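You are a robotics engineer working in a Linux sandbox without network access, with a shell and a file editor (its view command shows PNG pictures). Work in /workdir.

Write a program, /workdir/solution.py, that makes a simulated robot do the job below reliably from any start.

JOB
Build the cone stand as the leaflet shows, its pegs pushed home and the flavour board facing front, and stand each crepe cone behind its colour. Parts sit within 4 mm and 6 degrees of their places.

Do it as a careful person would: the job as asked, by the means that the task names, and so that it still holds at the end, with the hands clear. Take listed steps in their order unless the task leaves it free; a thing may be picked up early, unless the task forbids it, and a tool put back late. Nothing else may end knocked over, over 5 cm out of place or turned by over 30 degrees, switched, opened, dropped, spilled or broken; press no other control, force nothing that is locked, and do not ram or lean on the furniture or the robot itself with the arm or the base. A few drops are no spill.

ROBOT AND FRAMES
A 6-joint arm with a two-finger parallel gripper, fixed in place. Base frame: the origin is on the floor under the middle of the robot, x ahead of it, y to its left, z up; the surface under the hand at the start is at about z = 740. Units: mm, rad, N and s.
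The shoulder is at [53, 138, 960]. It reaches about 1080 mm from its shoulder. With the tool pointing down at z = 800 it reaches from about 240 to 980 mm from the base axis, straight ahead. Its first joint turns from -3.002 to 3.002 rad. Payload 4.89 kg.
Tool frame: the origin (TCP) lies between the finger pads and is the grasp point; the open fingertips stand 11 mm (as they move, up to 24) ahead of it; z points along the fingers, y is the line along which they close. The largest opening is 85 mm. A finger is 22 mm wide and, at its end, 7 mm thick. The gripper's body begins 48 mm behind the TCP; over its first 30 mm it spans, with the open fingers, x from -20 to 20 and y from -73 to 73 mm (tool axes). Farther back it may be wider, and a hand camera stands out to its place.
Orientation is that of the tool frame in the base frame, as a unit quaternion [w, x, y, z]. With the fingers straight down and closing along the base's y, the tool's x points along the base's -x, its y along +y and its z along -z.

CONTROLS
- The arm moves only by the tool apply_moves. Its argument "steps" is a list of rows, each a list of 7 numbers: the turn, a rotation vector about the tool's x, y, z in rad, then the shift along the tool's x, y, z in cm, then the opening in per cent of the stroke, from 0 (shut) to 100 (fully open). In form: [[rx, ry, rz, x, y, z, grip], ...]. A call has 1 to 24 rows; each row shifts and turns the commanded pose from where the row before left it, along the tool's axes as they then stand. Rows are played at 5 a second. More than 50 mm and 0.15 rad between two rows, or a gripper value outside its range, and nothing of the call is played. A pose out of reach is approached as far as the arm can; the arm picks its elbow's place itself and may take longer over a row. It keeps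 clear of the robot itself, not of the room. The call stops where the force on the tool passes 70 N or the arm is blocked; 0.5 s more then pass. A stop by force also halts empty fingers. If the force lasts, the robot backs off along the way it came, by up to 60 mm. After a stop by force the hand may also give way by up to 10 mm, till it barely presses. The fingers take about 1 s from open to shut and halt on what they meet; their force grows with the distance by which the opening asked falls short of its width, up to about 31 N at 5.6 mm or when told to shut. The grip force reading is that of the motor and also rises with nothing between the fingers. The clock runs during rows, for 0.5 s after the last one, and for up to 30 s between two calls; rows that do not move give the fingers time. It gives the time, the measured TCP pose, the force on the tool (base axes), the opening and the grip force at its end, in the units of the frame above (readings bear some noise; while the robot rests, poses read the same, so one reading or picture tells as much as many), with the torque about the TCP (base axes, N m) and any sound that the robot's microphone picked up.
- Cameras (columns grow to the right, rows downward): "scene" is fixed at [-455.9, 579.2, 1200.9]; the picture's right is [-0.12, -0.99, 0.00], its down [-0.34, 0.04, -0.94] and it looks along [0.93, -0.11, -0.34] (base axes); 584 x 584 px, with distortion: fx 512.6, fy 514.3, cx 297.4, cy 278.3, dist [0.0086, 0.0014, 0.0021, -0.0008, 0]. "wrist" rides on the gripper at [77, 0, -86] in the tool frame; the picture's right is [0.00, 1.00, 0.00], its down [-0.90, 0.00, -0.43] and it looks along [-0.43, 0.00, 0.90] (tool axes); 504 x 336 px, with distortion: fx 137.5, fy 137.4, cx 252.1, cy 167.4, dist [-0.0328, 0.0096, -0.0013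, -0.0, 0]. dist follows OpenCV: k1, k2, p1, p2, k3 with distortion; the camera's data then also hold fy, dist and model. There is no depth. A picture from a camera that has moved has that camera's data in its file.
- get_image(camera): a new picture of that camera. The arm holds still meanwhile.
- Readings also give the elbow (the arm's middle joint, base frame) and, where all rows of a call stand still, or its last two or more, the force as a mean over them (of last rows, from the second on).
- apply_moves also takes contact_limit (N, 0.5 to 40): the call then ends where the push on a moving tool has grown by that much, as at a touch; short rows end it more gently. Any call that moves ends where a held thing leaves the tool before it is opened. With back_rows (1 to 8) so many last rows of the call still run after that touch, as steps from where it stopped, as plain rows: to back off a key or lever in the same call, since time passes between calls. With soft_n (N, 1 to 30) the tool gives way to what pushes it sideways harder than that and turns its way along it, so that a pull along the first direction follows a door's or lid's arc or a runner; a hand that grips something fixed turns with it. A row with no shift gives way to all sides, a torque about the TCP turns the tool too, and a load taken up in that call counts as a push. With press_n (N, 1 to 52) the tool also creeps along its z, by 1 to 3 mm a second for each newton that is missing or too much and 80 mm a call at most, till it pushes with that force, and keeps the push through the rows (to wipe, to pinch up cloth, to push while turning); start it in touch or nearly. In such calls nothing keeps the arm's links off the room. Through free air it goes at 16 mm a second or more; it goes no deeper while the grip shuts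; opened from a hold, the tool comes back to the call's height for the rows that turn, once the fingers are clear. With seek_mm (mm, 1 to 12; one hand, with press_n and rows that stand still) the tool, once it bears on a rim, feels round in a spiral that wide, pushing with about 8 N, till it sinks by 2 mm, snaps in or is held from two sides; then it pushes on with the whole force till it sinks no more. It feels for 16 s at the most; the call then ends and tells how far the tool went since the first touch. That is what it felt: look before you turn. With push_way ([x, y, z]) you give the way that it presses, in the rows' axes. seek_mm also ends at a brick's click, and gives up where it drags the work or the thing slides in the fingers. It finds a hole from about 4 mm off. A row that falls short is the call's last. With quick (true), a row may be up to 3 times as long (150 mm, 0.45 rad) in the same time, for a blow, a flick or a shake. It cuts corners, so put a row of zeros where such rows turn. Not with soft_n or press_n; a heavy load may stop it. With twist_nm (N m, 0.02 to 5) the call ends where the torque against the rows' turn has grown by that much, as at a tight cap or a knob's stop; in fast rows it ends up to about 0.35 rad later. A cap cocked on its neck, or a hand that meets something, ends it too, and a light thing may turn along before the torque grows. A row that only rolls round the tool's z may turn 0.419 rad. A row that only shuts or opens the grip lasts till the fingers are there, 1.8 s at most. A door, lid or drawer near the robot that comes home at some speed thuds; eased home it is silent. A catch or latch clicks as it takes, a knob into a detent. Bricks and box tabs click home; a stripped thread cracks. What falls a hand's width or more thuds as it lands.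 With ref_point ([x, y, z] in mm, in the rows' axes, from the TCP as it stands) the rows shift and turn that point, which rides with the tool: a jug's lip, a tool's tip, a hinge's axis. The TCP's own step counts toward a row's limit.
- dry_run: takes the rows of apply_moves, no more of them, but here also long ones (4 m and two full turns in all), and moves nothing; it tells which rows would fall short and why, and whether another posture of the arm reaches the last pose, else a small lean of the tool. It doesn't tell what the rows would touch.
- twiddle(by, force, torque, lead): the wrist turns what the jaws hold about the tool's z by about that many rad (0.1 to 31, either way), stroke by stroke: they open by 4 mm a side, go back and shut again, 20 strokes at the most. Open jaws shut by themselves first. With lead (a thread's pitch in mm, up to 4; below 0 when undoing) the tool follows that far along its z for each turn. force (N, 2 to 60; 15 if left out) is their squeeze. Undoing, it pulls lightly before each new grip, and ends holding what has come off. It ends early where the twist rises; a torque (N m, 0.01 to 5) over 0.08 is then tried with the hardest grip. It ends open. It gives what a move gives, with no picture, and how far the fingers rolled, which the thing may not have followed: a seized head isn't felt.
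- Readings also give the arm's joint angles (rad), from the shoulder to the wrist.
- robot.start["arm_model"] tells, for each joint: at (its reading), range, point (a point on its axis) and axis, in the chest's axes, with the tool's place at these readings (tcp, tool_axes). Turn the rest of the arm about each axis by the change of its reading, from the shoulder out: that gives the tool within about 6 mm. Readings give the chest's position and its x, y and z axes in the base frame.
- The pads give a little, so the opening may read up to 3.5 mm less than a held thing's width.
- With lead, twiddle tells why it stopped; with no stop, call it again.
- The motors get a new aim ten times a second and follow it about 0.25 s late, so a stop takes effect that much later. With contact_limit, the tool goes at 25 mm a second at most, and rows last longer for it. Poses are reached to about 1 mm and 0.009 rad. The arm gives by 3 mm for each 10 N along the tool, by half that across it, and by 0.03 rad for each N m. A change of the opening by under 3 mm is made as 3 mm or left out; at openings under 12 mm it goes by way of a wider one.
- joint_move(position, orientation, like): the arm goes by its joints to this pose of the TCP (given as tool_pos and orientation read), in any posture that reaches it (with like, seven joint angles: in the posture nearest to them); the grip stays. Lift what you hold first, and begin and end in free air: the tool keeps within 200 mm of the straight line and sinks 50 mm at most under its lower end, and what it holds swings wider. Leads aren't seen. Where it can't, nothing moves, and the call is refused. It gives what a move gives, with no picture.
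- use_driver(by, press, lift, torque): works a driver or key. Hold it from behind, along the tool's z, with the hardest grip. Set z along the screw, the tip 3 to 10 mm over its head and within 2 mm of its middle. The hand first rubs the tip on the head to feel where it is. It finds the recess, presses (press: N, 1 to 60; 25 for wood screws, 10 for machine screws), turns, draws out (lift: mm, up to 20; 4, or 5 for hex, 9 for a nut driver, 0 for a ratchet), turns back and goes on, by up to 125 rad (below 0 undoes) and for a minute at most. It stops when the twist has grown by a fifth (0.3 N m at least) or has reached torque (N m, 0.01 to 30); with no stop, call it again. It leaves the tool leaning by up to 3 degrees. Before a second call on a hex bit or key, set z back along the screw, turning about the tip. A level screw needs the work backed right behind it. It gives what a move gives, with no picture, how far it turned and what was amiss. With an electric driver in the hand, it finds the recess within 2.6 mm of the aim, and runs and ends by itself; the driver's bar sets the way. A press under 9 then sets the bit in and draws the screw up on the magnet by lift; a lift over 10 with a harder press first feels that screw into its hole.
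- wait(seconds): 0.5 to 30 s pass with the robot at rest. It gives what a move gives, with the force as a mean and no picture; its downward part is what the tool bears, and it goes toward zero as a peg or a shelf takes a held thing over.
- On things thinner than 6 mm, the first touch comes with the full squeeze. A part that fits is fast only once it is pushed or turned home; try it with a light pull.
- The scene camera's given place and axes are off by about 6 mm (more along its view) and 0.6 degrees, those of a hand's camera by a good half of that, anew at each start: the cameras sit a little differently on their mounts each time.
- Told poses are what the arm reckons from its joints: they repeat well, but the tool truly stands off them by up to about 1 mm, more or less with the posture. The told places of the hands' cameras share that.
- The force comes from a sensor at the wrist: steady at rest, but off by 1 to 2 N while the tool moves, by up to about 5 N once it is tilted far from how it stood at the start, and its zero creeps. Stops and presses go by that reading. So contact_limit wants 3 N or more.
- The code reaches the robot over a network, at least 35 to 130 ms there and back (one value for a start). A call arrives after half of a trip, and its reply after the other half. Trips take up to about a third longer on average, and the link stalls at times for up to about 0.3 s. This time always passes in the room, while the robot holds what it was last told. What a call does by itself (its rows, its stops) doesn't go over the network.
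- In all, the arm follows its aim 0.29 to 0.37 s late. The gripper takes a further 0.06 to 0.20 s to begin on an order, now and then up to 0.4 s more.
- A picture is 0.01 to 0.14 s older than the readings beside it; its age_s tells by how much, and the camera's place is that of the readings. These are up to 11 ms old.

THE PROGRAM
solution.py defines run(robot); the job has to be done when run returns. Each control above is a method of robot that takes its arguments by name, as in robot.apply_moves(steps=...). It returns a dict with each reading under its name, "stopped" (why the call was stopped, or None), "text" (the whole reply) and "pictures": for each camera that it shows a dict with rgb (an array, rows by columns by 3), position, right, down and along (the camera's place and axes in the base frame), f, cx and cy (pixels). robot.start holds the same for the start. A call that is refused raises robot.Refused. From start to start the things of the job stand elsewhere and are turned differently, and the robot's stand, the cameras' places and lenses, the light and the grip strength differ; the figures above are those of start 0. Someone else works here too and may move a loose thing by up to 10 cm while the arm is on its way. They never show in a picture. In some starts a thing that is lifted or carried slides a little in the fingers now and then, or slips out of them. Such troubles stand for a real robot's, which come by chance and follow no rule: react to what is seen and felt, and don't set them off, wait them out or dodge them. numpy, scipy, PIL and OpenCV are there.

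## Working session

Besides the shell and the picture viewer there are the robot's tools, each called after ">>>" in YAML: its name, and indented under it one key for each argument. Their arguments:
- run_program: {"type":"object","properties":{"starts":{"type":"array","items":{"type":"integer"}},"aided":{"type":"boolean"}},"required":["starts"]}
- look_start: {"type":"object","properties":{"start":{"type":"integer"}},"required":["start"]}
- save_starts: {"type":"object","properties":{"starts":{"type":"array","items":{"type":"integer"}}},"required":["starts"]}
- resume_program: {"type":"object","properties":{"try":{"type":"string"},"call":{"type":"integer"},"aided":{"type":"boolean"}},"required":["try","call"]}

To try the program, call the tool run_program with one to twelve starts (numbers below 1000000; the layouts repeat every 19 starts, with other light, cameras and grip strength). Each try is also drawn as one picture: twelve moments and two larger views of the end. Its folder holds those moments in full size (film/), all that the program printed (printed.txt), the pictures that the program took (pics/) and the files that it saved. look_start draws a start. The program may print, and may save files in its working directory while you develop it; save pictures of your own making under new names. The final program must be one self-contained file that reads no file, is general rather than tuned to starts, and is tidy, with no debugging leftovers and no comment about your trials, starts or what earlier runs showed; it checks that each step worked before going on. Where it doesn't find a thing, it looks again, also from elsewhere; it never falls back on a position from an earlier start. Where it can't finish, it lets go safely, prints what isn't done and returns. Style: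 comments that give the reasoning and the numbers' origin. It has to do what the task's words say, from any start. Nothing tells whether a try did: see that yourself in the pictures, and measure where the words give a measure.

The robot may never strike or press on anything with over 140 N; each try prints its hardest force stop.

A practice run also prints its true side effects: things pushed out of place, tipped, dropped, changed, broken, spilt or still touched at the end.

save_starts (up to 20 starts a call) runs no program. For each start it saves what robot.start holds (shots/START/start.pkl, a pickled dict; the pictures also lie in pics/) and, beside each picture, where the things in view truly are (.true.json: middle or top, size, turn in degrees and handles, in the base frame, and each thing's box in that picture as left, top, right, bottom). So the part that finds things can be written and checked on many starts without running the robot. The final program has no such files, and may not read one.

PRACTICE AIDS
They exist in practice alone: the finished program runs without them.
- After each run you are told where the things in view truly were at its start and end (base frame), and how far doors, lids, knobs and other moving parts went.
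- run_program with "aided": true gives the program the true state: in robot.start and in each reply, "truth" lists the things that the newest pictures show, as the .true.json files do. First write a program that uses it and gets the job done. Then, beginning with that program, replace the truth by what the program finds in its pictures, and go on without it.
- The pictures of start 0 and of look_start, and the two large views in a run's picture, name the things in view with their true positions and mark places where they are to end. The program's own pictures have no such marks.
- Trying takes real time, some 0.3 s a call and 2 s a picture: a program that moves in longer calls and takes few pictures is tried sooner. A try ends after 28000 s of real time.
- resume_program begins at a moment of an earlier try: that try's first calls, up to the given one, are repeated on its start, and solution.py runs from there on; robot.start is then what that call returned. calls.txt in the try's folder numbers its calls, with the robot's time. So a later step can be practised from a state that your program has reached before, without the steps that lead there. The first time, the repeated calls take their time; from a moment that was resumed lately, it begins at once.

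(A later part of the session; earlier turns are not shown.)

```bash
cd /workdir && cat src/c_arm.py src/d_scene.py
```

```text
# -------------------------------------------------------------------------------------- arm

DOWN = pose(turn=(0, np.pi, 0))


def down(place, yaw, tilt=0.):
    """The tool pointing down, with the camera on the side opposite to the heading yaw. A tilt
    about the closing line swings the fingers toward that heading."""
    return level(place, yaw) @ DOWN @ pose(turn=(0, -tilt, 0))


class Arm:
    """Moves the tool to poses of the base frame, and takes the hand camera's pictures."""
    ROLL_LIMIT = 3.02  # the last joint turns 3.054 rad either way
    BEND = .3  # rad that the elbow keeps from straight, where the arm gets slow and soft
    FOLDED = 230.  # the wrist comes no nearer to the shoulder than this
    GIRTH = 62.  # radius of a ball round each housing of the wrist

    def __init__(self, robot):
        self.robot, self.mount = robot, Mount()
        self.reading = robot.start
        self.aim = self.at
        self.opening = 85.
        self.least_width = -np.inf  # if the fingers are closer than this, their part is gone
        self.random = np.random.default_rng(0)  # so that a repeated look is from elsewhere
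        model = robot.start["arm_model"]
        points, axes = np.array(model["point"]), np.array(model["axis"])

        def between(a, b, axis):
            return norm(np.cross(b - a, axis))

        self.root = points[0] + robot.start["chest position"]
        self.offset = (points[5] - points[0]) @ axes[1]
        self.span = np.cos(self.BEND / 2) * (between(points[1], points[3], axes[1])
                                             + between(points[3], points[4], axes[1]))
        self.wrist = abs((points[6] - points[5]) @ axes[5])
        self.hand = between(points[5], np.array(model["tcp"]), axes[5])

    @property
    def at(self):
        return tool_pose(self.reading)

    @property
    def width(self):
        return self.reading["width"]

    @property
    def force(self):
        return np.array(self.reading["contact_force"])

    @property
    def torque(self):
        return np.array(self.reading["torque"])

    def posture(self, tool):
        """For a tool pose: the first joint's angle, the last one's, the reach to spare, and the
        middles of the wrist's housings and of the forearm's end."""
        centre = tool[:3, 3] - self.hand * tool[:3, 2] - self.root
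        swing = (np.arctan2(centre[1], centre[0])
                 - np.arcsin(min(self.offset / norm(centre[:2]), 1)))
        side = heading(swing + np.pi / 2)
        out = np.cross(tool[:3, 2], side)
        out /= norm(out)
        roll = np.arctan2(out @ tool[:3, 1], -out @ tool[:3, 0])
        end = centre - self.offset * side - self.wrist * out
        links = [centre, centre - self.wrist * out, end, end + 80 * (UP - heading(swing))]
        return swing, roll, self.span - norm(end), self.root + links

    def can_reach(self, tool):
        _, roll, spare, _ = self.posture(tool)
        return 0 < spare < self.span - self.FOLDED and abs(roll) < self.ROLL_LIMIT

    def pulled_in(self, tool):
        """The pose, drawn toward the robot as far as is needed to reach it."""
        inward = (self.root - tool[:3, 3]) * (1, 1, 0)
        for _ in range(200):
            if self.posture(tool)[2] > 0:
                break
            tool = shifted(tool, 3 * inward / norm(inward))
        return tool

    def split(self, tool):
        """The tool's heading, counted the way the last joint can go, and its tilt."""
        lean = Rotation.align_vectors(tool[:3, 2], -UP)[0].as_matrix()
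        upright = lean.T @ tool[:3, :3]
        swing, roll = self.posture(tool)[:2]
        yaw = swing - roll + wrap(np.arctan2(-upright[1, 0], -upright[0, 0]) - swing + roll)
        return yaw, Rotation.from_matrix(upright.T @ tool[:3, :3]).as_rotvec()

    def way(self, goal, step):
        """Poses along the straight way to the goal. Long ways start and end at half speed."""
        (yaw, tilt), (end_yaw, end_tilt) = self.split(self.aim), self.split(goal)
        line = goal[:3, 3] - self.aim[:3, 3]
        n = int(max(norm(line) / step, np.hypot(end_yaw - yaw, norm(end_tilt - tilt)) / .13)) + 1
        shares = np.r_[0, .5, np.ones(n - 1), .5] if step > 20 else np.r_[0, np.ones(n)]
        return [down(self.aim[:3, 3] + f * line, yaw + f * (end_yaw - yaw))
                @ pose(turn=tilt + f * (end_tilt - tilt)) for f in np.cumsum(shares) / n]

    def play(self, rows, **options):
        grip = float(np.clip(self.opening / .85, 0, 100))
        for i in range(0, len(rows), 24):
            steps = [[*map(float, row), grip] for row in rows[i:i + 24]]
            try:
                self.reading = self.robot.apply_moves(steps=steps, **options)
            except self.robot.Refused as refusal:
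                self.aim = self.at
                raise Trouble(f"a move was refused ({refusal})") from refusal
            gone = "left the tool" in (self.reading["stopped"] or "") or self.width < self.least_width
            if gone or self.reading["stopped"]:
                self.aim = self.at  # after a stop the robot goes on from where it stands
                if gone:
                    raise Dropped("the part slipped out of the fingers")
                return False
        return True

    def go(self, goal, step=40., rest=0, **options):
        """Moves straight to the goal, step mm a row. Tells whether it got there unstopped."""
        way = self.way(goal, step)
        changes = [inv(last) @ at for last, at in zip(way, way[1:])] + [np.eye(4)] * rest
        there = self.play([[*turn_of(c), *c[:3, 3] / 10] for c in changes], **options)
        miss = inv(goal) @ self.at
        if not there or norm(miss[:3, 3]) > 8 or norm(turn_of(miss)) > .04:
            self.aim = self.at
            return False
        # Rows are relative, so the reckoned aim is drawn toward the readings lest it drift;
        # only by a part, as a single reading may lie 0.5 mm or 0.0045 rad off the aim.
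        free = norm(miss[:3, 3]) < 1.5 or not options
        self.aim = goal @ pose(.3 * free * miss[:3, 3], .3 * free * turn_of(miss))
        return True

    def move(self, goal, **options):
        if not self.go(goal, **options):
            raise Trouble(f"a move was cut short ({self.reading['stopped']})")

    def by(self, motion, **options):
        """Moves the tool from where it stands by a motion given in the base frame."""
        self.aim = self.at
        return self.go(motion @ self.aim, **options)

    def centre(self, point, target):
        """Brings a point that rides on the tool to within 0.2 mm of the plumb line through the
        target. Steps under 1 mm are not followed, so each correction is made as a small hop."""
        for _ in range(5):
            miss = target - put(self.at, point)
            if norm(miss[:2]) < .2 and abs(miss[2]) < 1:
                break
            hop = np.array([miss + 4 * UP, 0 * UP, -4 * UP, 0 * UP]) @ self.at[:3, :3] / 10
            self.play(np.c_[0 * hop, hop])
        self.aim = self.at

    def grip(self, opening):
        self.opening = opening
        self.play([np.zeros(6)])
        return self.width

    def look(self):
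        picture = self.robot.get_image(camera="wrist")["pictures"]["wrist"]
        return View(picture, self.reading, self.mount)


# ------------------------------------------------------------------------------------ scene

PADS = pose((0, 0, 12))  # the point of the tool about which a held part swings
MIDDLE = np.array([480., 400.])  # of the area that the arm reaches on the table
COUNTS = {"shelf": 2, "cheek": 2, "board": 1, "peg": 4, "cone": 6}
FLAVOURS = ["red", "yellow", "brown"]
# Shares of edge points that agree. Right fits reach 0.65 to 0.95 and wrong ones mostly under
# 0.45, but a shelf that is off by one hole reaches 0.67.
SEEN, SURE = .55, .75
# How far a part may turn out to sit differently in the pads: mm across, along the closing line
# and down, then rad about these. A peg is too small for one picture to tell more than a slide.
PLAY = {"cheek": (4, .4, 4, .01, .04, .01), "shelf": (4, .4, 4, .002, .04, .002),
        "board": (4, .4, 4, .002, .04, .002), "cone": (4, .4, 4, .05, .04, .05),
        "peg": (0, 0, 4, 0, 0, 0)}


def favourite(scores):
    """The index of the best score; the first, which stands for no change, wins a near tie."""
    return int(np.argmax(np.array(scores) - .03 * (np.arange(len(scores)) > 0)))


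def tints(views, points, things):
    """The colours that the views show at the points, as rows of red, blue and light."""
    return np.vstack([view.sample("tint", points)[view.shows(points, things)] for view in views])


def share_out(names, red, yellow):
    """Gives each of some things one of the names, by how red and how yellow it looks."""
    merit = np.array([{"red": red, "yellow": yellow, "brown": 0 * red}[name] for name in names])
    return [names[i] for i in linear_sum_assignment(merit.T, maximize=True)[1]]


class Scene:
    """What is known of the table, and the looks and moves that keep it up to date."""
    HIGH = 255.  # over the table: the empty hand clears the back row of cones, at 216 mm

    def __init__(self, robot):
        self.arm = Arm(robot)
        self.table = 740.
        self.plinth, self.ground = None, None
        self.loose, self.built, self.fixtures = [], [], []
        self.holes = []  # of the tray, as the poses of the cones that stood in them
        self.held, self.grip, self.hold = None, None, None  # hold: the part's pose in the tool

    @property
    def things(self):
        return [t for t in [self.plinth] + self.built + self.loose + self.fixtures
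                if t and t.known]

    def without(self, thing):
        return [t for t in self.things if t is not thing]

    def obstacles(self, thing=None):
        return np.vstack([np.zeros((1, 3))] + [t.skin for t in self.without(thing)])

    def upright(self, thing):
        """Whether the part stands as the kit is laid out."""
        return (lean_of(thing.at) < .06
                and abs(thing.place[2] - self.table - KINDS[thing.name].foot) < 6)

    # ---------------------------------------------------------------------------- moving

    def gaps(self, tool, width, opening, points):
        """How far each box of the hand, and last the wrist, is from the points and the table."""
        links = self.arm.posture(tool)[3]
        wrist = min(cdist(links, points[::4]).min(), links[:, 2].min() - self.table)
        near = points[cdist(points, tool[None, :3, 3] - 90 * tool[:3, 2])[:, 0] < 180]
        return np.r_[box_gaps(hand_boxes(width, opening), tool, near, self.table),
                     wrist - Arm.GIRTH]

    def headroom(self, goal):
        """The height at which the tool crosses to the goal, 20 mm clear of everything. A part is
        carried no higher than that, so that it hasn't far to fall."""
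        arm, points, cell = self.arm, self.obstacles(), 5
        heights = np.full((600, 600), self.table, np.float32)
        np.maximum.at(heights, tuple((points[:, :2].T / cell + 300).astype(int)), points[:, 2])
        heights = cv2.dilate(heights, np.ones((9, 9)))
        moving = np.vstack([hand_points(arm.width), hand_points(arm.opening)]
                           + ([put(self.hold, self.held.shape.skin)] if self.held else []))
        ball = Arm.GIRTH * np.c_[circle(0, 0, .7, 8), -np.ones(8)]
        far = norm((goal - arm.aim)[:2, 3]) > 200
        needed = [self.table + self.HIGH * (far and not self.held)]
        for at in arm.way(goal, 15):
            points = np.vstack([put(at, moving), *(arm.posture(at)[3][:, None] + ball)])
            below = heights[tuple((points[:, :2].T / cell + 300).astype(int))]
            needed.append(at[2, 3] + (below - points[:, 2]).max() + 20)
        return max(needed)

    def travel(self, goal):
        """Rises, crosses over what is in the way, and comes down at the goal."""
        arm = self.arm
        if norm((goal - arm.aim)[:2, 3]) > 15 or norm(turn_of(inv(goal) @ arm.aim)) > .15:
            height = self.headroom(goal)
            for end in (arm.aim, goal):
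                if end[2, 3] < height:
                    arm.move(arm.pulled_in(shifted(end, (height - end[2, 3]) * UP)))
        arm.move(goal, rest=1)

    def look(self):
        view = self.arm.look()
        if self.held:
            self.held.at = view.tool @ self.hold
        return view

    def look_from(self, goal):
        self.travel(self.arm.pulled_in(goal))
        return self.look()

    def look_around(self, place, height, radius=115.):
        """Pictures from four sides of a place, with the camera this high over the table or as
        much higher as keeps the hand 20 mm clear. It sits 77 mm beside and 86 mm over the TCP."""
        arm, points, views = self.arm, self.obstacles(), []
        if not self.held:
            arm.opening = 85.
        swing = arm.posture(down(place, 0))[0] + arm.random.uniform(-.3, .3)
        for yaw in swing + np.array([-2.3, -.77, .77, 2.3]):
            tool = arm.pulled_in(down((*(place + (77 - radius) * heading(yaw))[:2],
                                       self.table + height - 86), yaw))
            while self.gaps(tool, 0, 85, points).min() < 20:
                tool = arm.pulled_in(shifted(tool, 10 * UP))
            views.append(self.look_from(tool))
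        return views

    def overview(self, shift=0.):
        """Pictures of the whole table from high above; a shift gives other points of view."""
        return [self.look_from(down((r - 600 * abs(shift)) * heading(az + shift)
                                    + (self.table + 360) * UP, az + 3 * shift, tilt))
                for az, r, tilt in ((0, 640, 0), (.44, 600, 0), (.87, 600, 0), (1.31, 640, 0),
                                    (1.22, 760, .26), (.73, 720, .26), (.26, 780, .26))]

    # ------------------------------------------------------------------------- surveying

    def survey(self):
        """Finds the parts that aren't known yet, their holders, the leaflet and the bare table.
        It looks up to three times, from other places each time."""
        views = []
        for shift in (0, .2, -.2):
            views += self.overview(shift)
            if not self.plinth:
                self.calibrate(find(KINDS["plinth"], views, self.table, MIDDLE, 620, 2))
            if self.plinth and all([self.discover(name, views) for name in COUNTS]):
                break
        if not self.plinth:
            raise Trouble("the plinth was not found")
        self.ground = Ground(views, self.table, [self.plinth] + self.loose)
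        if self.fixtures:
            return
        self.fixtures = [t for _, t in find(KINDS["leaflet"], views, self.table, MIDDLE, 620, 1)]
        self.holes = [t.at for t in self.loose if t.name == "cone"]
        for kind, name, shape in (("cheek", "rack", RACK), ("board", "holder", HOLDER),
                                  ("cone", "tray", TRAY)):
            parts = [t for t in self.loose if t.name == kind]
            if parts:
                places = np.array([t.place[:2] for t in parts])
                row = np.linalg.svd(places - places.mean(0))[2][0]
                yaw = np.arctan2(row[1], row[0]) if kind == "cone" else yaw_of(parts[0].at)
                self.fixtures.append(Thing(name, shape, level((*places.mean(0), self.table), yaw)))

    def calibrate(self, candidates):
        """Looks at the plinth in four postures, which gives the camera's true mount, the
        table's height, and the side of the plinth that has the board's groove."""
        arm = self.arm
        for _, plinth in candidates:
            swing = arm.posture(down(plinth.place, 0))[0]
            views = [self.look_from(shifted(down(plinth.place + 255 * UP, swing + turn, tilt),
                                            (50 - 280 * tilt) * heading(swing + turn)))
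                     for turn, tilt in ((-1.9, 0), (0, .3), (0, -.45), (1.9, 0))]
            # It may have been moved since the overview.
            found = find(KINDS["plinth"], views, self.table, plinth.place, 130, 1)
            trials = []
            for at in turned(found[0][1].at if found else plinth.at, 2):
                arm.mount.error = np.eye(4)
                trial = plinth.copy(at)
                fit([trial], views[1:3])
                calibrate(arm.mount, views, [trial], [])
                trials.append((min(agreement([trial], [view]) for view in views), trial,
                               arm.mount.error))
            trace("calibration", [t[0] for t in trials])
            score, plinth, arm.mount.error = max(trials, key=lambda t: t[0])
            if score > SEEN:
                self.plinth, self.table = plinth, plinth.place[2]
                return
            arm.mount.error = np.eye(4)

    def is_taken(self, trial, thing=None):
        """Whether a known part of the same kind lies where much of this one is thought to."""
        return any(other.name == trial.name
                   and np.mean(KDTree(other.skin).query(trial.skin)[0] < 4) > .4
                   for other in self.without(thing))

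    def discover(self, name, views):
        """Adds parts of this kind that aren't known yet. Tells whether all are known now."""
        def missing():
            return COUNTS[name] - sum(t.name == name for t in self.built + self.loose)

        if missing():
            for _, thing in find(KINDS[name], views, self.table, MIDDLE, 620, COUNTS[name] + 3):
                score = fit([thing], views, self.things)
                trace("discover", name, score, thing.place)
                if missing() and score > .5 and not self.is_taken(thing):
                    self.loose.append(thing)
        return not missing()

    # ------------------------------------------------------------------------- following

    def spot(self, thing, views):
        """Measures a loose part anew, and seeks it nearby if it isn't where it was."""
        others = self.without(thing)
        best = thing.copy()
        score = fit([best], views, others, frame=level(thing.middle))
        for radius in (40, 130) if self.upright(thing) else ():
            for _, trial in find(KINDS[thing.name], views, self.table, thing.place, radius, 3):
                # A board looks alike both ways round, but is hardly turned far when it is moved.
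                if thing.name == "board":
                    trial.at = min(turned(trial.at, 2), key=lambda at: thing.offset(at)[1])
                agrees = fit([trial], views, others)
                if agrees > score + .05 and not self.is_taken(trial, thing):
                    best, score = trial, agrees
            if score > SURE:
                break
        trace("spot", thing.name, score, best.middle - thing.middle)
        if score > SEEN:
            thing.at = best.at
        return score > SEEN

    def settled(self, thing):
        """The part laid down exactly, if it lies on the table in nearly one of its ways."""
        for rest in RESTS[thing.name]:
            change = thing.at @ inv(rest)
            if lean_of(change) < .15 and abs(change[2, 3] - self.table) < 5:
                return thing.copy(level((*thing.middle[:2], self.table), yaw_of(change)) @ rest)
        return None

    def locate(self, thing, views, centre, radius):
        """Finds a part that may lie in any way within a square round the centre."""
        others, trials = self.without(thing), []
        for filled, at in seek(thing, views, others, self.ground, centre, radius)[:10]:
            trial = Thing(thing.name, thing.shape, at)
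            score = fit([trial], views, others, ANY_WAY, frame=level(trial.middle))
            if thing.name == "shelf" and trial.at[2, 2] < 0:
                trial.at = trial.at @ pose(SHELF_THICK * UP, np.pi * X)
            if thing.name == "cone":  # its x is made to point down, as in its way of lying
                trial.at = trial.at @ level(0, np.arctan2(-trial.at[2, 1], -trial.at[2, 0]))
            trials.append((score, filled, trial))
            trial = self.settled(trial)
            if trial:
                trials.append((fit([trial], views, others, frame=level(trial.middle)) + .04,
                               filled, trial))
        trials = [t for t in trials if t[0] > SEEN and not self.is_taken(t[2], thing)]
        trials.sort(key=lambda t: -t[0] - t[1])
        trace("locate", thing.name, *[np.r_[s, f, t.middle, t.at[2, :3]] * (100, 100, 1, 1, 1, 1, 1, 1) for s, f, t in trials[:3]])
        if trials:
            thing.at, thing.sunk, thing.known = trials[0][2].at, 0., True
        return bool(trials)

    def search(self, thing):
        """Looks for a part that has fallen or been moved: round the place where it was last,
        then all over the table. Where it is found, it is measured from close by."""
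        size = np.ptp(thing.shape.skin, axis=0).max()
        last = np.r_[thing.middle[:2], self.table + 60]
        for nearby in (True, False):
            thing.known = False
            views = self.look_around(last, 360) if nearby else self.overview()
            self.see_stand(views)
            if nearby:
                places = [last]
            else:
                places = [np.r_[MIDDLE + (x, y), last[2]] for x in (-300, 0, 300)
                          for y in (-300, 0, 300)]
            for place in sorted(places, key=lambda p: norm(p - last)):
                if self.locate(thing, views, place, 170 + size / 2):
                    close = self.look_around(thing.middle,
                                             thing.middle[2] - self.table + 130 + size / 2)
                    self.see_stand(close)
                    if self.locate(thing, close, thing.middle, 30 + size * .7):
                        if thing.name == "board":
                            self.read_board(thing, close)
                        return
                    thing.known = False
        raise Trouble(f"the {thing.name} was not found")

    def see_stand(self, views):
        """Measures the stand anew, and seeks it nearby if it has been moved."""
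        frame = [self.plinth] + [t for t in self.built if t.name in ("cheek", "shelf")]
        others = [t for t in self.things if t not in frame] + [self.held] * bool(self.held)
        if min(norm(view.eye - self.plinth.place) for view in views) > 450:
            return False

        def attempt(at):
            change = at @ inv(self.plinth.at)
            group = [t.copy(change @ t.at) for t in frame]
            return fit(group, views, others, (8, 8, 1, 0, 0, .1)), group[0].at

        score, at = attempt(self.plinth.at)
        if score < SEEN:
            guesses = [at for _, t in find(KINDS["plinth"], views, self.table, at[:3, 3], 130, 1)
                       for at in turned(t.at, 2)]
            guesses += [at @ level((x, y, 0), yaw) for x in (-15, 0, 15) for y in (-15, 0, 15)
                        for yaw in (-.07, 0, .07)]
            score, at = max([(score, at)] + [attempt(g) for g in guesses], key=lambda a: a[0])
        change = at @ inv(self.plinth.at)
        trace("stand", score, (inv(self.plinth.at) @ at)[:3, 3], turn_of(change)[2])
        if score > SEEN:
            for thing in [self.plinth] + self.built:
                thing.at = change @ thing.at
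        return score > SEEN

    def square(self):
        """Flat pads leave a held part no offset along, and no turn but about, the closing line."""
        across = self.hold[:3, :3] @ self.grip.tool[:3, 1]
        skew = Rotation.align_vectors([0, 1, 0], across)[0].as_rotvec()
        self.hold = PADS @ pose(turn=skew) @ inv(PADS) @ self.hold
        self.hold[1, 3] -= (self.hold @ self.grip.tool @ PADS)[1, 3]

    def see_held(self, view):
        """Measures the part in the fingers. It may have slid down in them, or swung."""
        thing, play = self.held, PLAY[self.held.name]
        before = self.hold  # trace
        self.square()
        # A frame between the pads, with its y along the closing line and its z downward.
        pads = view.tool @ PADS
        pads = pads @ pose(turn=np.arctan2(-pads[2, 0], -pads[2, 2]) * Y)

        def trial(slid, swung):
            return thing.copy(pads @ pose(slid * UP, swung * Y) @ inv(pads) @ view.tool @ self.hold)

        def best_of(trials, leeway):
            scores = [fit([t], [view], self.things, leeway, (3, 2, 1.5, 1.5), pads) for t in trials]
            return max(scores), trials[favourite(scores)]

        score, best = best_of([trial(slid, swung) for slid in (0, 4, 8)
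                               for swung in ((0, .05, -.05) if play[4] else (0,))], play)
        if score < SURE:
            wider = [trial(slid, swung) for slid in (0, 5, 10, 15)
                     for swung in np.arange(-1.6, 1.6, .04)]
            wider.sort(key=lambda t: -agreement([t], [view], self.things))
            other = best_of(wider[:8], (*play[:4], .04, play[5]))
            if other[0] > max(score, SEEN) + .12:
                score, best = other
                trace("SWUNG", thing.name, score)
        if score > SEEN:
            self.hold = inv(view.tool) @ best.at
        thing.at = view.tool @ self.hold
        d = inv(PADS) @ self.hold @ inv(before) @ PADS  # trace
        trace("held", score, d[:3, 3], turn_of(d), (inv(PADS) @ self.hold @ self.grip.tool @ PADS)[:3, 3])

    # --------------------------------------------------------------------------- colours

    def read_board(self, board, views):
        """Turns the board's pose so that its print is at the front and upright, and notes the
        colours. Each patch is about 50 mm wide, between 25 and 53 mm up."""
        # The blank back is even; on the front, yellow has far less blue than the others.
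        board.colour, contrast = None, .2
        for at in turned(board.at, 2) + turned(board.at @ pose(BOARD_HEIGHT * UP, np.pi * X), 2):
            patches = [tints(views, put(at, [(x + dx, -4.6, z) for dx in range(-15, 16, 5)
                                             for z in (36, 41, 46)]), [board] + self.things)
                       for x in (-58, 0, 58)]
            if min(map(len, patches)) > 9:
                red, blue, _ = np.transpose([np.median(p, 0) for p in patches])
                trace("patches", red, blue)
                if np.ptp(blue) > contrast:
                    best, board.colour, contrast = at, share_out(FLAVOURS, red, -blue), np.ptp(blue)
        if board.colour:
            board.at = best

    def read_cones(self, cones, views):
        """Notes the cones' colours by the fruit round the cream. Against the table, only the red
        fruit is redder than 1, and only the yellow has no parts darker than -0.55."""
        fruit = np.vstack([np.c_[circle(0, 0, r), np.full(24, CONE.RIM + 1)] for r in (13, 16, 19)])
        seen = [tints(views, put(cone.at, fruit), ()) for cone in cones]
        if min(map(len, seen)) < 50:
            return
        names = FLAVOURS * 2
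        for other in self.built + self.loose:
            if other.name == "cone" and other not in cones:
                names.remove(other.colour)
        red = np.array([np.quantile(s[:, 0], .9) for s in seen]) - 1
        yellow = np.array([np.quantile(s[:, 2], .2) for s in seen]) + .55
        trace("fruit", red, yellow)
        for cone, colour in zip(cones, share_out(names, red, yellow)):
            cone.colour = colour
```

```bash
cd /workdir && cat src/e_plan.py dev/hook.py dev/lib.py dev/p.sh dev/res.py
```

```text
# ------------------------------------------------------------------------- grips and places

class Grip:
    """A way to hold a part, given by where the shut fingertips stand, the hand's heading and
    its tilt, all in the part's frame, or on the table when the part lies there in a rest.
    Only a final grip serves to put the part in its seat."""

    def __init__(self, cost, width, tips, yaw, tilt=0., rest=np.eye(4), final=True, room=14.):
        self.cost, self.width, self.opening, self.final = cost, width, width + room, final
        self.tool = inv(rest) @ down(tips, yaw, tilt) @ pose((0, 0, -tip_reach(width)))


def rescue_grips(name, points, lines, final):
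    """Grips over these points of a part that lies in one of its rests, along those of the lines
    (axis, width) that are level then. Taken with the hand tilted one way and put down with it
    tilted the other way, the part makes a quarter turn."""
    shape, grips = KINDS[name].shape, []
    for rest, point, (axis, width) in itertools.product(RESTS[name], points, lines):
        line, (x, y, z) = rest[:3, :3] @ axis, put(rest, point)
        for side, tilt, clear in itertools.product((QUARTER, -QUARTER),
                                                   (0, .35, -.35, .7, -.7, .87, -.87), (1., 3.5)):
            # A tilted finger, 22 mm wide, comes nearest to the table with one corner.
            tips = (x, y, max(z - 14, 0) + clear + 11 * abs(np.sin(tilt)))
            grip = Grip(8 + 4 * clear, width, tips, np.arctan2(line[1], line[0]) + side, tilt,
                        rest, final)
            fingers = hand_boxes(grip.opening - 4, grip.opening)
            if abs(line[2]) < .1 and box_gaps(fingers, grip.tool, shape.skin, -np.inf).min() > 1:
                grips.append(grip)
    return grips


BOTH_WAYS = (0., np.pi)
GRIPS = {
    # Across the back tenon: the cheek can't swing, and the camera sees its whole face.
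    "cheek": [Grip(0, 26, (0, TENON_Y, SHOULDERS[1] + 3), yaw) for yaw in BOTH_WAYS]
    + rescue_grips("cheek", [(0, TENON_Y, SHOULDERS[1] + 14), (0, -TENON_Y, SHOULDERS[0] + 14)],
                   [(Y, 26)], True),
    "shelf": [Grip(abs(x) / 5 + 30 * abs(tilt), 56, (x, 0, z + 11 * abs(tilt)), yaw, tilt)
              for yaw in BOTH_WAYS for x in (0, -20, 20, -45, 45)
              for z, tilt in ((1.5, 0), (1.5, .4), (1.5, -.4))]
    + [Grip(15 + abs(x) / 5, 56, (x, 0, 6), yaw) for yaw in BOTH_WAYS for x in (0, -45, 45)],
    # The pads end 1.5 mm behind the head's face.
    "peg": [Grip(0, 16, (PEG_HEAD[0] + 12.5, 0, 2), yaw) for yaw in BOTH_WAYS]
    + rescue_grips("peg", [(10.5, 0, 8)], [(Y, 16), (UP, 17)], False),
    # By its upper 16 mm only, as the fingers' links have little room in front of the shelf.
    "board": [Grip(abs(x - 25) / 5, 8, (-x * np.cos(yaw), 0, BOARD_HEIGHT - 16), yaw)
              for yaw in BOTH_WAYS for x in (25, 0, 45, -25)]
    + rescue_grips("board", [(x, 0, BOARD_HEIGHT / 2) for x in (-70, 0, 70)],
                   [(UP, BOARD_HEIGHT), (Y, 8)], False),
    # By the rim, so that it hangs upright. Far and fallen cones need a tilted hand.
    "cone": [Grip(abs(tilt) * 12 + (26 - depth) / 3, 50,
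                  (depth * np.sin(tilt), 0, CONE.RIM - depth * np.cos(tilt)), 0, tilt, room=11)
             for tilt in (*np.arange(-7, 8) * .125, -1.35, 1.35) for depth in (26, 19, 12)]}
# How far a part rises straight up: out of its holder, and a cone also over the other cones.
LIFTS = {"cheek": 40, "shelf": 30, "peg": 30, "board": 30, "cone": 145}

FOOT = PLINTH_TOP - GROOVE_DEPTH  # the height at which the cheeks and the board stand
ROW_Y = (CHEEK_Y - TENON_Y, CHEEK_Y + TENON_Y)  # front and back
SHELF_TOP = [FOOT + z + SHELF_THICK for z in SHOULDERS]
CONE_SINKS = 76.5  # the cone is as wide as its hole this far over its tip
TENON_FACE = CHEEK_X + 4.5
LEAN = .2 * X  # of the board as it is put in: the hand has no room in front of the shelf otherwise

# The leaflet's steps: a kind of part and its seat, which is a pose in the plinth's frame.
STEPS = ([("cheek", level((x, CHEEK_Y, FOOT))) for x in (CHEEK_X, -CHEEK_X)]
         + [("shelf", level((0, y, top - SHELF_THICK))) for y, top in zip(ROW_Y, SHELF_TOP)]
         + [("peg", level((0, y, top), yaw) @ pose((TENON_FACE - PEG_HEAD[0]) * X))
            for y, top in zip(ROW_Y, SHELF_TOP) for yaw in BOTH_WAYS]
         + [("board", level((0, BOARD_Y, FOOT)))]
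         + [("cone", level((x, ROW_Y[row], SHELF_TOP[row] - CONE_SINKS)))
            for row in (1, 0) for x in (0, -HOLE_PITCH, HOLE_PITCH)])


# --------------------------------------------------------------------------------- planning

class Planner(Scene):
    """Chooses grips, and stops on the way for parts that must be turned over first."""
    # Gaps for the hand's boxes and the wrist: those that are wished for, and the least. The
    # boxes of the slanting links have empty corners.
    WISHED = np.array([4, 6, 7, 7, 10, 15, 15, 15, 30])
    LEAST = np.array([0, -1, -2.5, -2.5, -1, 0, 0, 0, 0])
    REGRIP = 70.  # the cost of putting a part down and taking it anew

    def __init__(self, robot):
        super().__init__(robot)
        self.layovers = []  # stops for the part in hand, each with the cost from there on

    def hindrance(self, tool, grip, opening, rise, points):
        """A cost for gripping or letting go at this tool pose: more, the closer things stand,
        the more the hand is tilted, and the nearer its last joint is to its limit."""
        arm = self.arm
        if tool[2, 2] > -.55 or not all(arm.can_reach(shifted(tool, z * UP)) for z in (0, rise)):
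            return np.inf
        gaps = self.gaps(tool, grip.width, opening, points)
        if (gaps < self.LEAST).any():
            return np.inf
        return (((self.WISHED - gaps).clip(0) ** 2 / self.WISHED).sum() + 15 * (1 + tool[2, 2])
                + 4 * max(0., abs(arm.posture(tool)[1]) - 2.5))

    def easiest(self, thing, at, grip, points, taking=False, tool=None):
        """Of the poses that are alike to this one, the least hindered for a grip, with its cost.
        The tool's pose in the part's frame is that of the grip unless it is given."""
        poses = thing.alike(at)
        costs = [self.hindrance(m @ (grip.tool if tool is None else tool), grip,
                                grip.opening if taking else grip.width + 6,
                                LIFTS[thing.name] if taking else 100, points) for m in poses]
        return min(costs), poses[np.argmin(costs)]

    def at_seat(self, thing, seat, grip, points, tool=None):
        """The cost of letting go at the seat, and the best of the seats that are alike."""
        offset = pose(13.5 * UP, LEAN) if thing.name == "board" else np.eye(4)
        if not grip.final:
            return np.inf, seat
        cost, at = self.easiest(thing, self.plinth.at @ seat @ offset, grip, points, tool=tool)
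        return cost, inv(self.plinth.at) @ at @ inv(offset)

    def free_places(self, thing):
        """Two roomy places on the table, well within reach and near the part, and the map."""
        ground = self.ground
        room = ground.room(self.without(thing))
        merit = (np.minimum(room, 150) - abs(norm(ground.grid[..., :2], 2) - 560) / 4
                 - norm(ground.grid - thing.middle, 2) / 15 - 999 * (room < 30))
        places = []
        for _ in range(2):
            places.append(ground.grid[np.unravel_index(merit.argmax(), merit.shape)])
            merit[norm(ground.grid - places[-1], 2) < 120] = -np.inf
        return places, room

    def stops(self, thing):
        """Poses in which the part may be put down; the fingers may keep it 1.5 mm too high."""
        places, room = self.free_places(thing)
        stops = [at @ rest for place in places for at in turned(level(place + 1.5 * UP), 8)
                 for rest in RESTS[thing.name]]
        stops = [at for at in stops if room[self.ground.cells(thing.copy(at).skin)].min() > 12]
        if thing.name == "cone":
            stops += [at for at in self.holes if not self.is_taken(thing.copy(at), thing)][-3:]
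        return stops

    def detours(self, thing, seat, points):
        """The stops, each with the least cost from there to the seat by up to three more grips,
        and for each grip the least cost that is left once the part is held with it."""
        grips, stops = GRIPS[thing.name], self.stops(thing)
        own = np.array([grip.cost for grip in grips])
        direct = np.array([self.at_seat(thing, seat, grip, points)[0] for grip in grips])
        there = np.zeros((len(stops), len(grips)))
        for i, at in enumerate(stops):
            near = points[norm(points - at[:3, 3], 1) < 480]
            there[i] = [self.easiest(thing, at, grip, near, True)[0] for grip in grips]
        left = direct
        for _ in range(3):
            further = self.REGRIP + (there + own + left).min(1)
            left = np.minimum(direct, (there + further[:, None]).min(0, initial=np.inf))
        return list(zip(further, stops)), left

    def plan(self, thing, seat):
        """The best grip for a loose part. Also notes the stops that may be needed with it."""
        points, grips = self.obstacles(thing), GRIPS[thing.name]
        self.layovers = []

        def cheapest(left):
            best = (np.inf, None, None)
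            for i in np.argsort([grip.cost for grip in grips], kind="stable"):
                if grips[i].cost < best[0]:
                    cost, at = self.easiest(thing, thing.at, grips[i], points, True)
                    cost += grips[i].cost
                    if cost < best[0]:
                        best = min(best, (cost + left(i), at, grips[i]), key=lambda b: b[0])
            return best

        cost, at, grip = cheapest(lambda i: self.at_seat(thing, seat, grips[i], points)[0])
        if cost > self.REGRIP:
            self.layovers, left = self.detours(thing, seat, points)
            cost, at, grip = cheapest(lambda i: left[i])
        trace("plan", thing.name, cost, grip and grip.cost, grip and (at @ grip.tool)[2, :3], len(self.layovers))
        if not grip:
            raise Trouble(f"no grip on the {thing.name} is within reach")
        thing.at = at
        return grip

    def destination(self, seat):
        """Where the held part goes next, as it now sits in the fingers: the seat and None, or
        None and a stop."""
        thing, tool, points = self.held, inv(self.hold), self.obstacles()
        cost, seat = self.at_seat(thing, seat, self.grip, points, tool)
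        if cost == np.inf and not self.layovers:
            self.layovers = self.detours(thing, seat, points)[0]
        best = (cost, seat, None)
        for further, stop in self.layovers:
            cost, at = self.easiest(thing, stop, self.grip, points, tool=tool)
            best = min(best, (further + cost, None, at), key=lambda b: b[0])
        return best[1:] if best[0] < np.inf else (None, self.as_it_hangs())

    def as_it_hangs(self):
        """A pose on the bare table for the held part, without turning it."""
        thing = self.held.copy(self.arm.at @ self.hold)
        lowest = min(thing.skin[:, 2].min(), put(self.arm.at, hand_points(85))[:, 2].min())
        return shifted(thing.at, self.free_places(thing)[0][0] - (*thing.middle[:2], lowest))


# ---- development hooks (not part of the final program)
import pickle, time, traceback, base64
np.set_printoptions(suppress=True, precision=2, linewidth=200)
LOG = {'views': [], 'fits': [], 'points': [], 'text': []}
STATE = None; CALLS = [0]; JOB = []; EVENTS = []
def _f(x):
    if isinstance(x, (float, np.floating)): return '%.2f' % x if abs(x) > .1 else '%.3f' % x
    if isinstance(x, np.ndarray): return '[' + ' '.join(('%.1f' if abs(x).max() > .5 else '%.3f') % v for v in x.ravel()) + ']'
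    if isinstance(x, list): return '(' + ' '.join(map(_f, x)) + ')'
    return str(x)
def trace(*a):
    line = ' '.join(map(_f, a)); LOG['text'].append(line)
    if a[0].isupper(): EVENTS.append(line[:90])
class Proxy:
    def __init__(s, r): s.r = r; s.Refused = r.Refused; s.start = STATE['start'] if STATE else r.start
    def __getattr__(s, n):
        def f(**k):
            CALLS[0] += 1; r = getattr(s.r, n)(**k)
            for l in r['text'].split('\n'):
                if any(w in l for w in ('sound', 'click', 'thud')): trace('heard', l[:100])
            if r.get('stopped') and 'contact_limit' not in k: trace('stopped', r['stopped'][:100])
            return r
        return f
_look, _fit, _run = Arm.look, fit, run
_SH = {'plinth': PLINTH, 'cheek': CHEEK, 'shelf': SHELF, 'peg': PEG, 'board': BOARD, 'cone': CONE, 'rack': RACK, 'holder': HOLDER, 'tray': TRAY, 'leaflet': LEAFLET}
def _snap(ts): return [(t.name, t.at.copy(), t.sunk) for t in ts if t is not None]
def _plain(r): return {k: x for k, x in r.items() if k not in ('truth', 'pictures')}
def _enc(x):
    if isinstance(x, Thing): return ('T', {k: v for k, v in x.__dict__.items() if k != 'shape'}, [k for k, v in _SH.items() if v is x.shape][0])
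    if isinstance(x, list): return [_enc(y) for y in x]
    return None if isinstance(x, Grip) else x
def _dec(x):
    if isinstance(x, tuple) and x and isinstance(x[0], str) and x[0] == 'T':
        t = Thing(x[1]['name'], _SH[x[2] if len(x) > 2 else x[1]['name']], None); t.__dict__.update(x[1]); return t
    if isinstance(x, list): return [_dec(y) for y in x]
    return x
def ground_of(p):
    g = Ground.__new__(Ground); g.height = p['bare'][0]; g.bare = np.unpackbits(p['bare'][1]).reshape(600, 600); axis = (np.arange(600) - 299.5) * 5
    g.grid = np.stack(np.meshgrid(axis, axis, [g.height], indexing='ij'), -1)[:, :, 0]; return g
def checkpoint(job, tag):
    a = job.arm
    LOG['points'].append(dict(tag=tag, call=CALLS[0], view=len(LOG['views']), start=_plain(a.robot.start), mount=dict(a.mount.__dict__), aim=a.aim, opening=a.opening, reading=_plain(a.reading),
                              job={k: _enc(v) for k, v in job.__dict__.items() if k not in ('arm', '_again', 'ground', 'layovers')}, bare=job.ground and (job.ground.height, np.packbits(job.ground.bare))))
    trace('== point', len(LOG['points']) - 1, tag, 'call', CALLS[0], 't', a.reading['time_s'])
_survey, _do, _init, _search = Job.survey, Job.attempt, Job.__init__, Job.search
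def __init__(self, robot):
    _init(self, robot); JOB.append(self)
    if STATE:
        a = self.arm; a.mount.__dict__.update(STATE['mount']); a.aim, a.opening, a.reading = STATE['aim'], STATE['opening'], STATE['reading']
        self.__dict__.update({k: _dec(v) for k, v in STATE['job'].items()}); CALLS[0] = STATE['call']; self.ground = ground_of(STATE)
def survey(self, *a):
    if not STATE or hasattr(self, '_again'): _survey(self, *a)
    self._again = 1
def do(self, step):
    checkpoint(self, STEPS[step][0]); return _do(self, step)
def search(self, thing):
    trace('searching', thing.name, thing.middle); _search(self, thing)
    T = [t for t in LOG['views'][-1][2] or [] if thing.name in t['name'] and (thing.name != 'cone' or 'crepe' in t['name'])]
    if T: t = min(T, key=lambda t: norm(thing.middle - t['centre'])); trace('found', thing.middle, thing.at[2, :3], 'truth', t['centre'], t['tilt'])
Job.__init__, Job.survey, Job.attempt, Job.search = __init__, survey, do, search
def look(self):
    r = self.robot.get_image(camera='wrist')
    v = View(r['pictures']['wrist'], self.reading, self.mount); v.index = len(LOG['views'])
    LOG['views'].append((r['pictures']['wrist'], _plain(self.reading), r.get('truth')))
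    LOG['mount'] = self.mount
    trace('#%d' % v.index)
    return v
Arm.look = look
def fit(group, views, others=(), leeway=ON_TABLE, reaches=COARSE, frame=None):
    a = _snap(group); q = _fit(group, views, others, leeway, reaches, frame)
    LOG['fits'].append(dict(views=[v.index for v in views], start=a, end=_snap(group), others=_snap(others), leeway=leeway, reaches=reaches, frame=frame, q=q))
    return q
def run(robot):
    t0 = time.process_time()
    try: _run(Proxy(robot))
    except Exception: trace('crash', traceback.format_exc()); print(traceback.format_exc()[-300:])
    finally:
        if JOB and JOB[0].plinth: checkpoint(JOB[0], 'end')
        if 'mount' in LOG: LOG['mount'] = dict(LOG['mount'].__dict__)
        pickle.dump(LOG, open('log.pkl', 'wb'))
        open('trace.txt', 'w').write(''.join(l + (' ' if l[0] == '#' else '\n') for l in LOG['text']))
        print('built', len(JOB[0].built), 'cpu %.0f' % (time.process_time() - t0), '|'.join(EVENTS)[:500])
import pickle, time, glob, sys
def trace(*a): print(*a)
for f in sorted(glob.glob('/workdir/src/*.py')): exec(compile(open(f).read(),f,'exec'))
np.set_printoptions(suppress=True,precision=2,linewidth=200)
def truth_of(L):
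    tr={}
    for l in L:
        for t in l[2]['truth']: tr[t['name'],tuple(t['centre'])]=t
    return list(tr.values())
def draw(view,things,f=3,others=None,gamma=1):
    im=cv2.resize((255*(view.rgb[...,::-1]/255)**gamma).astype(np.uint8),None,fx=f,fy=f,interpolation=cv2.INTER_CUBIC)
    for t in things:
        m=match(view,t,others or things,1.5)
        if m:
            for p in view.pixels(put(t.at,m[0])): cv2.circle(im,tuple(np.round((p*f+(f-1)/2)*8).astype(int)),7,(255,0,255),-1,8,3)
    return im
SH={'plinth':PLINTH,'cheek':CHEEK,'shelf':SHELF,'peg':PEG,'board':BOARD,'cone':CONE,'rack':RACK,'holder':HOLDER,'tray':TRAY,'leaflet':LEAFLET}
class Log:
    def __init__(s,run):
        s.d=pickle.load(open(glob.glob(f'/workdir/runs/{run}*/log.pkl')[0],'rb')); s.m=Mount(); s.m.__dict__.update(s.d['mount']); s.fits=s.d['fits']
    def view(s,i):
        p,r,_=s.d['views'][i]; v=View(p,r,s.m); v.index=i; return v
    def things(s,snap): return [Thing(n,SH[n],a,k) for n,a,k in snap]
    def of(s,i): return [f for f in s.fits if f['views']==[i]]
    def show(s,i,f=2,gamma=.7,last=2):
        v=s.view(i); fs=s.of(i)
        if not fs: return draw(v,[],f,gamma=gamma)
        th=[]
        if any(x['frame'] is not None for x in fs) or fs[0]['end'][0][0]=='plinth':
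            for x in fs: th+=s.things(x['end'])
        else: th=s.things(max(fs,key=lambda x:x['q'])['end'])
        im=draw(v,th,f,th+s.things(fs[-1]['others']),gamma); cv2.putText(im,str(i),(5,25),0,1,(0,255,255),2); return im
def sheet(ims,cols=2,name='a'):
    ims=list(ims)
    while len(ims)%cols: ims.append(ims[0]*0)
    cv2.imwrite(f'/workdir/v/{name}.png',np.vstack([np.hstack(ims[i:i+cols]) for i in range(0,len(ims),cols)]))
def crop(v,c,F=7,w=70,h=45,gamma=.6,marks=()):
    im=cv2.resize((255*(v.rgb[...,::-1]/255)**gamma).astype(np.uint8),None,fx=F,fy=F,interpolation=cv2.INTER_CUBIC)
    for P,col in marks:
        for p in v.pixels(P): cv2.circle(im,tuple(np.round(p*F+(F-1)/2).astype(int)),1,col,-1)
    u=v.pixels(np.array([c]))[0].astype(int); x=np.clip(u[0]-w,0,504-2*w); y=np.clip(u[1]-h,0,336-2*h)
    return im[y*F:(y+2*h)*F,x*F:(x+2*w)*F]
def dots(v,t,others=()):
    m=match(v,t,others,1.5); return [(put(t.at,m[0]),(255,0,255))] if m else []
#!/bin/sh
# p.sh RUN [from-point [to-point]]
f=$(ls -d /workdir/runs/$1*/ | head -1)trace.txt
awk -v a="${2:--1}" -v b="${3:-999}" 'BEGIN{p=-1} /== point/{match($0,/point [0-9]+/); p=substr($0,RSTART+6,RLENGTH-6)+0} p>=a&&p<=b' $f | cut -c1-200
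import pickle,glob,sys,base64
f=glob.glob(f'/workdir/runs/{sys.argv[1]}*/log.pkl')[0]
p=pickle.load(open(f,'rb'))['points'][int(sys.argv[2])]
open('/workdir/dev/state.py','w').write('\nSTATE = pickle.loads(base64.b64decode(%r))\n'%base64.b64encode(pickle.dumps(p)))
print(f.split('/')[-2],'call',p['call'],p['tag'])
```

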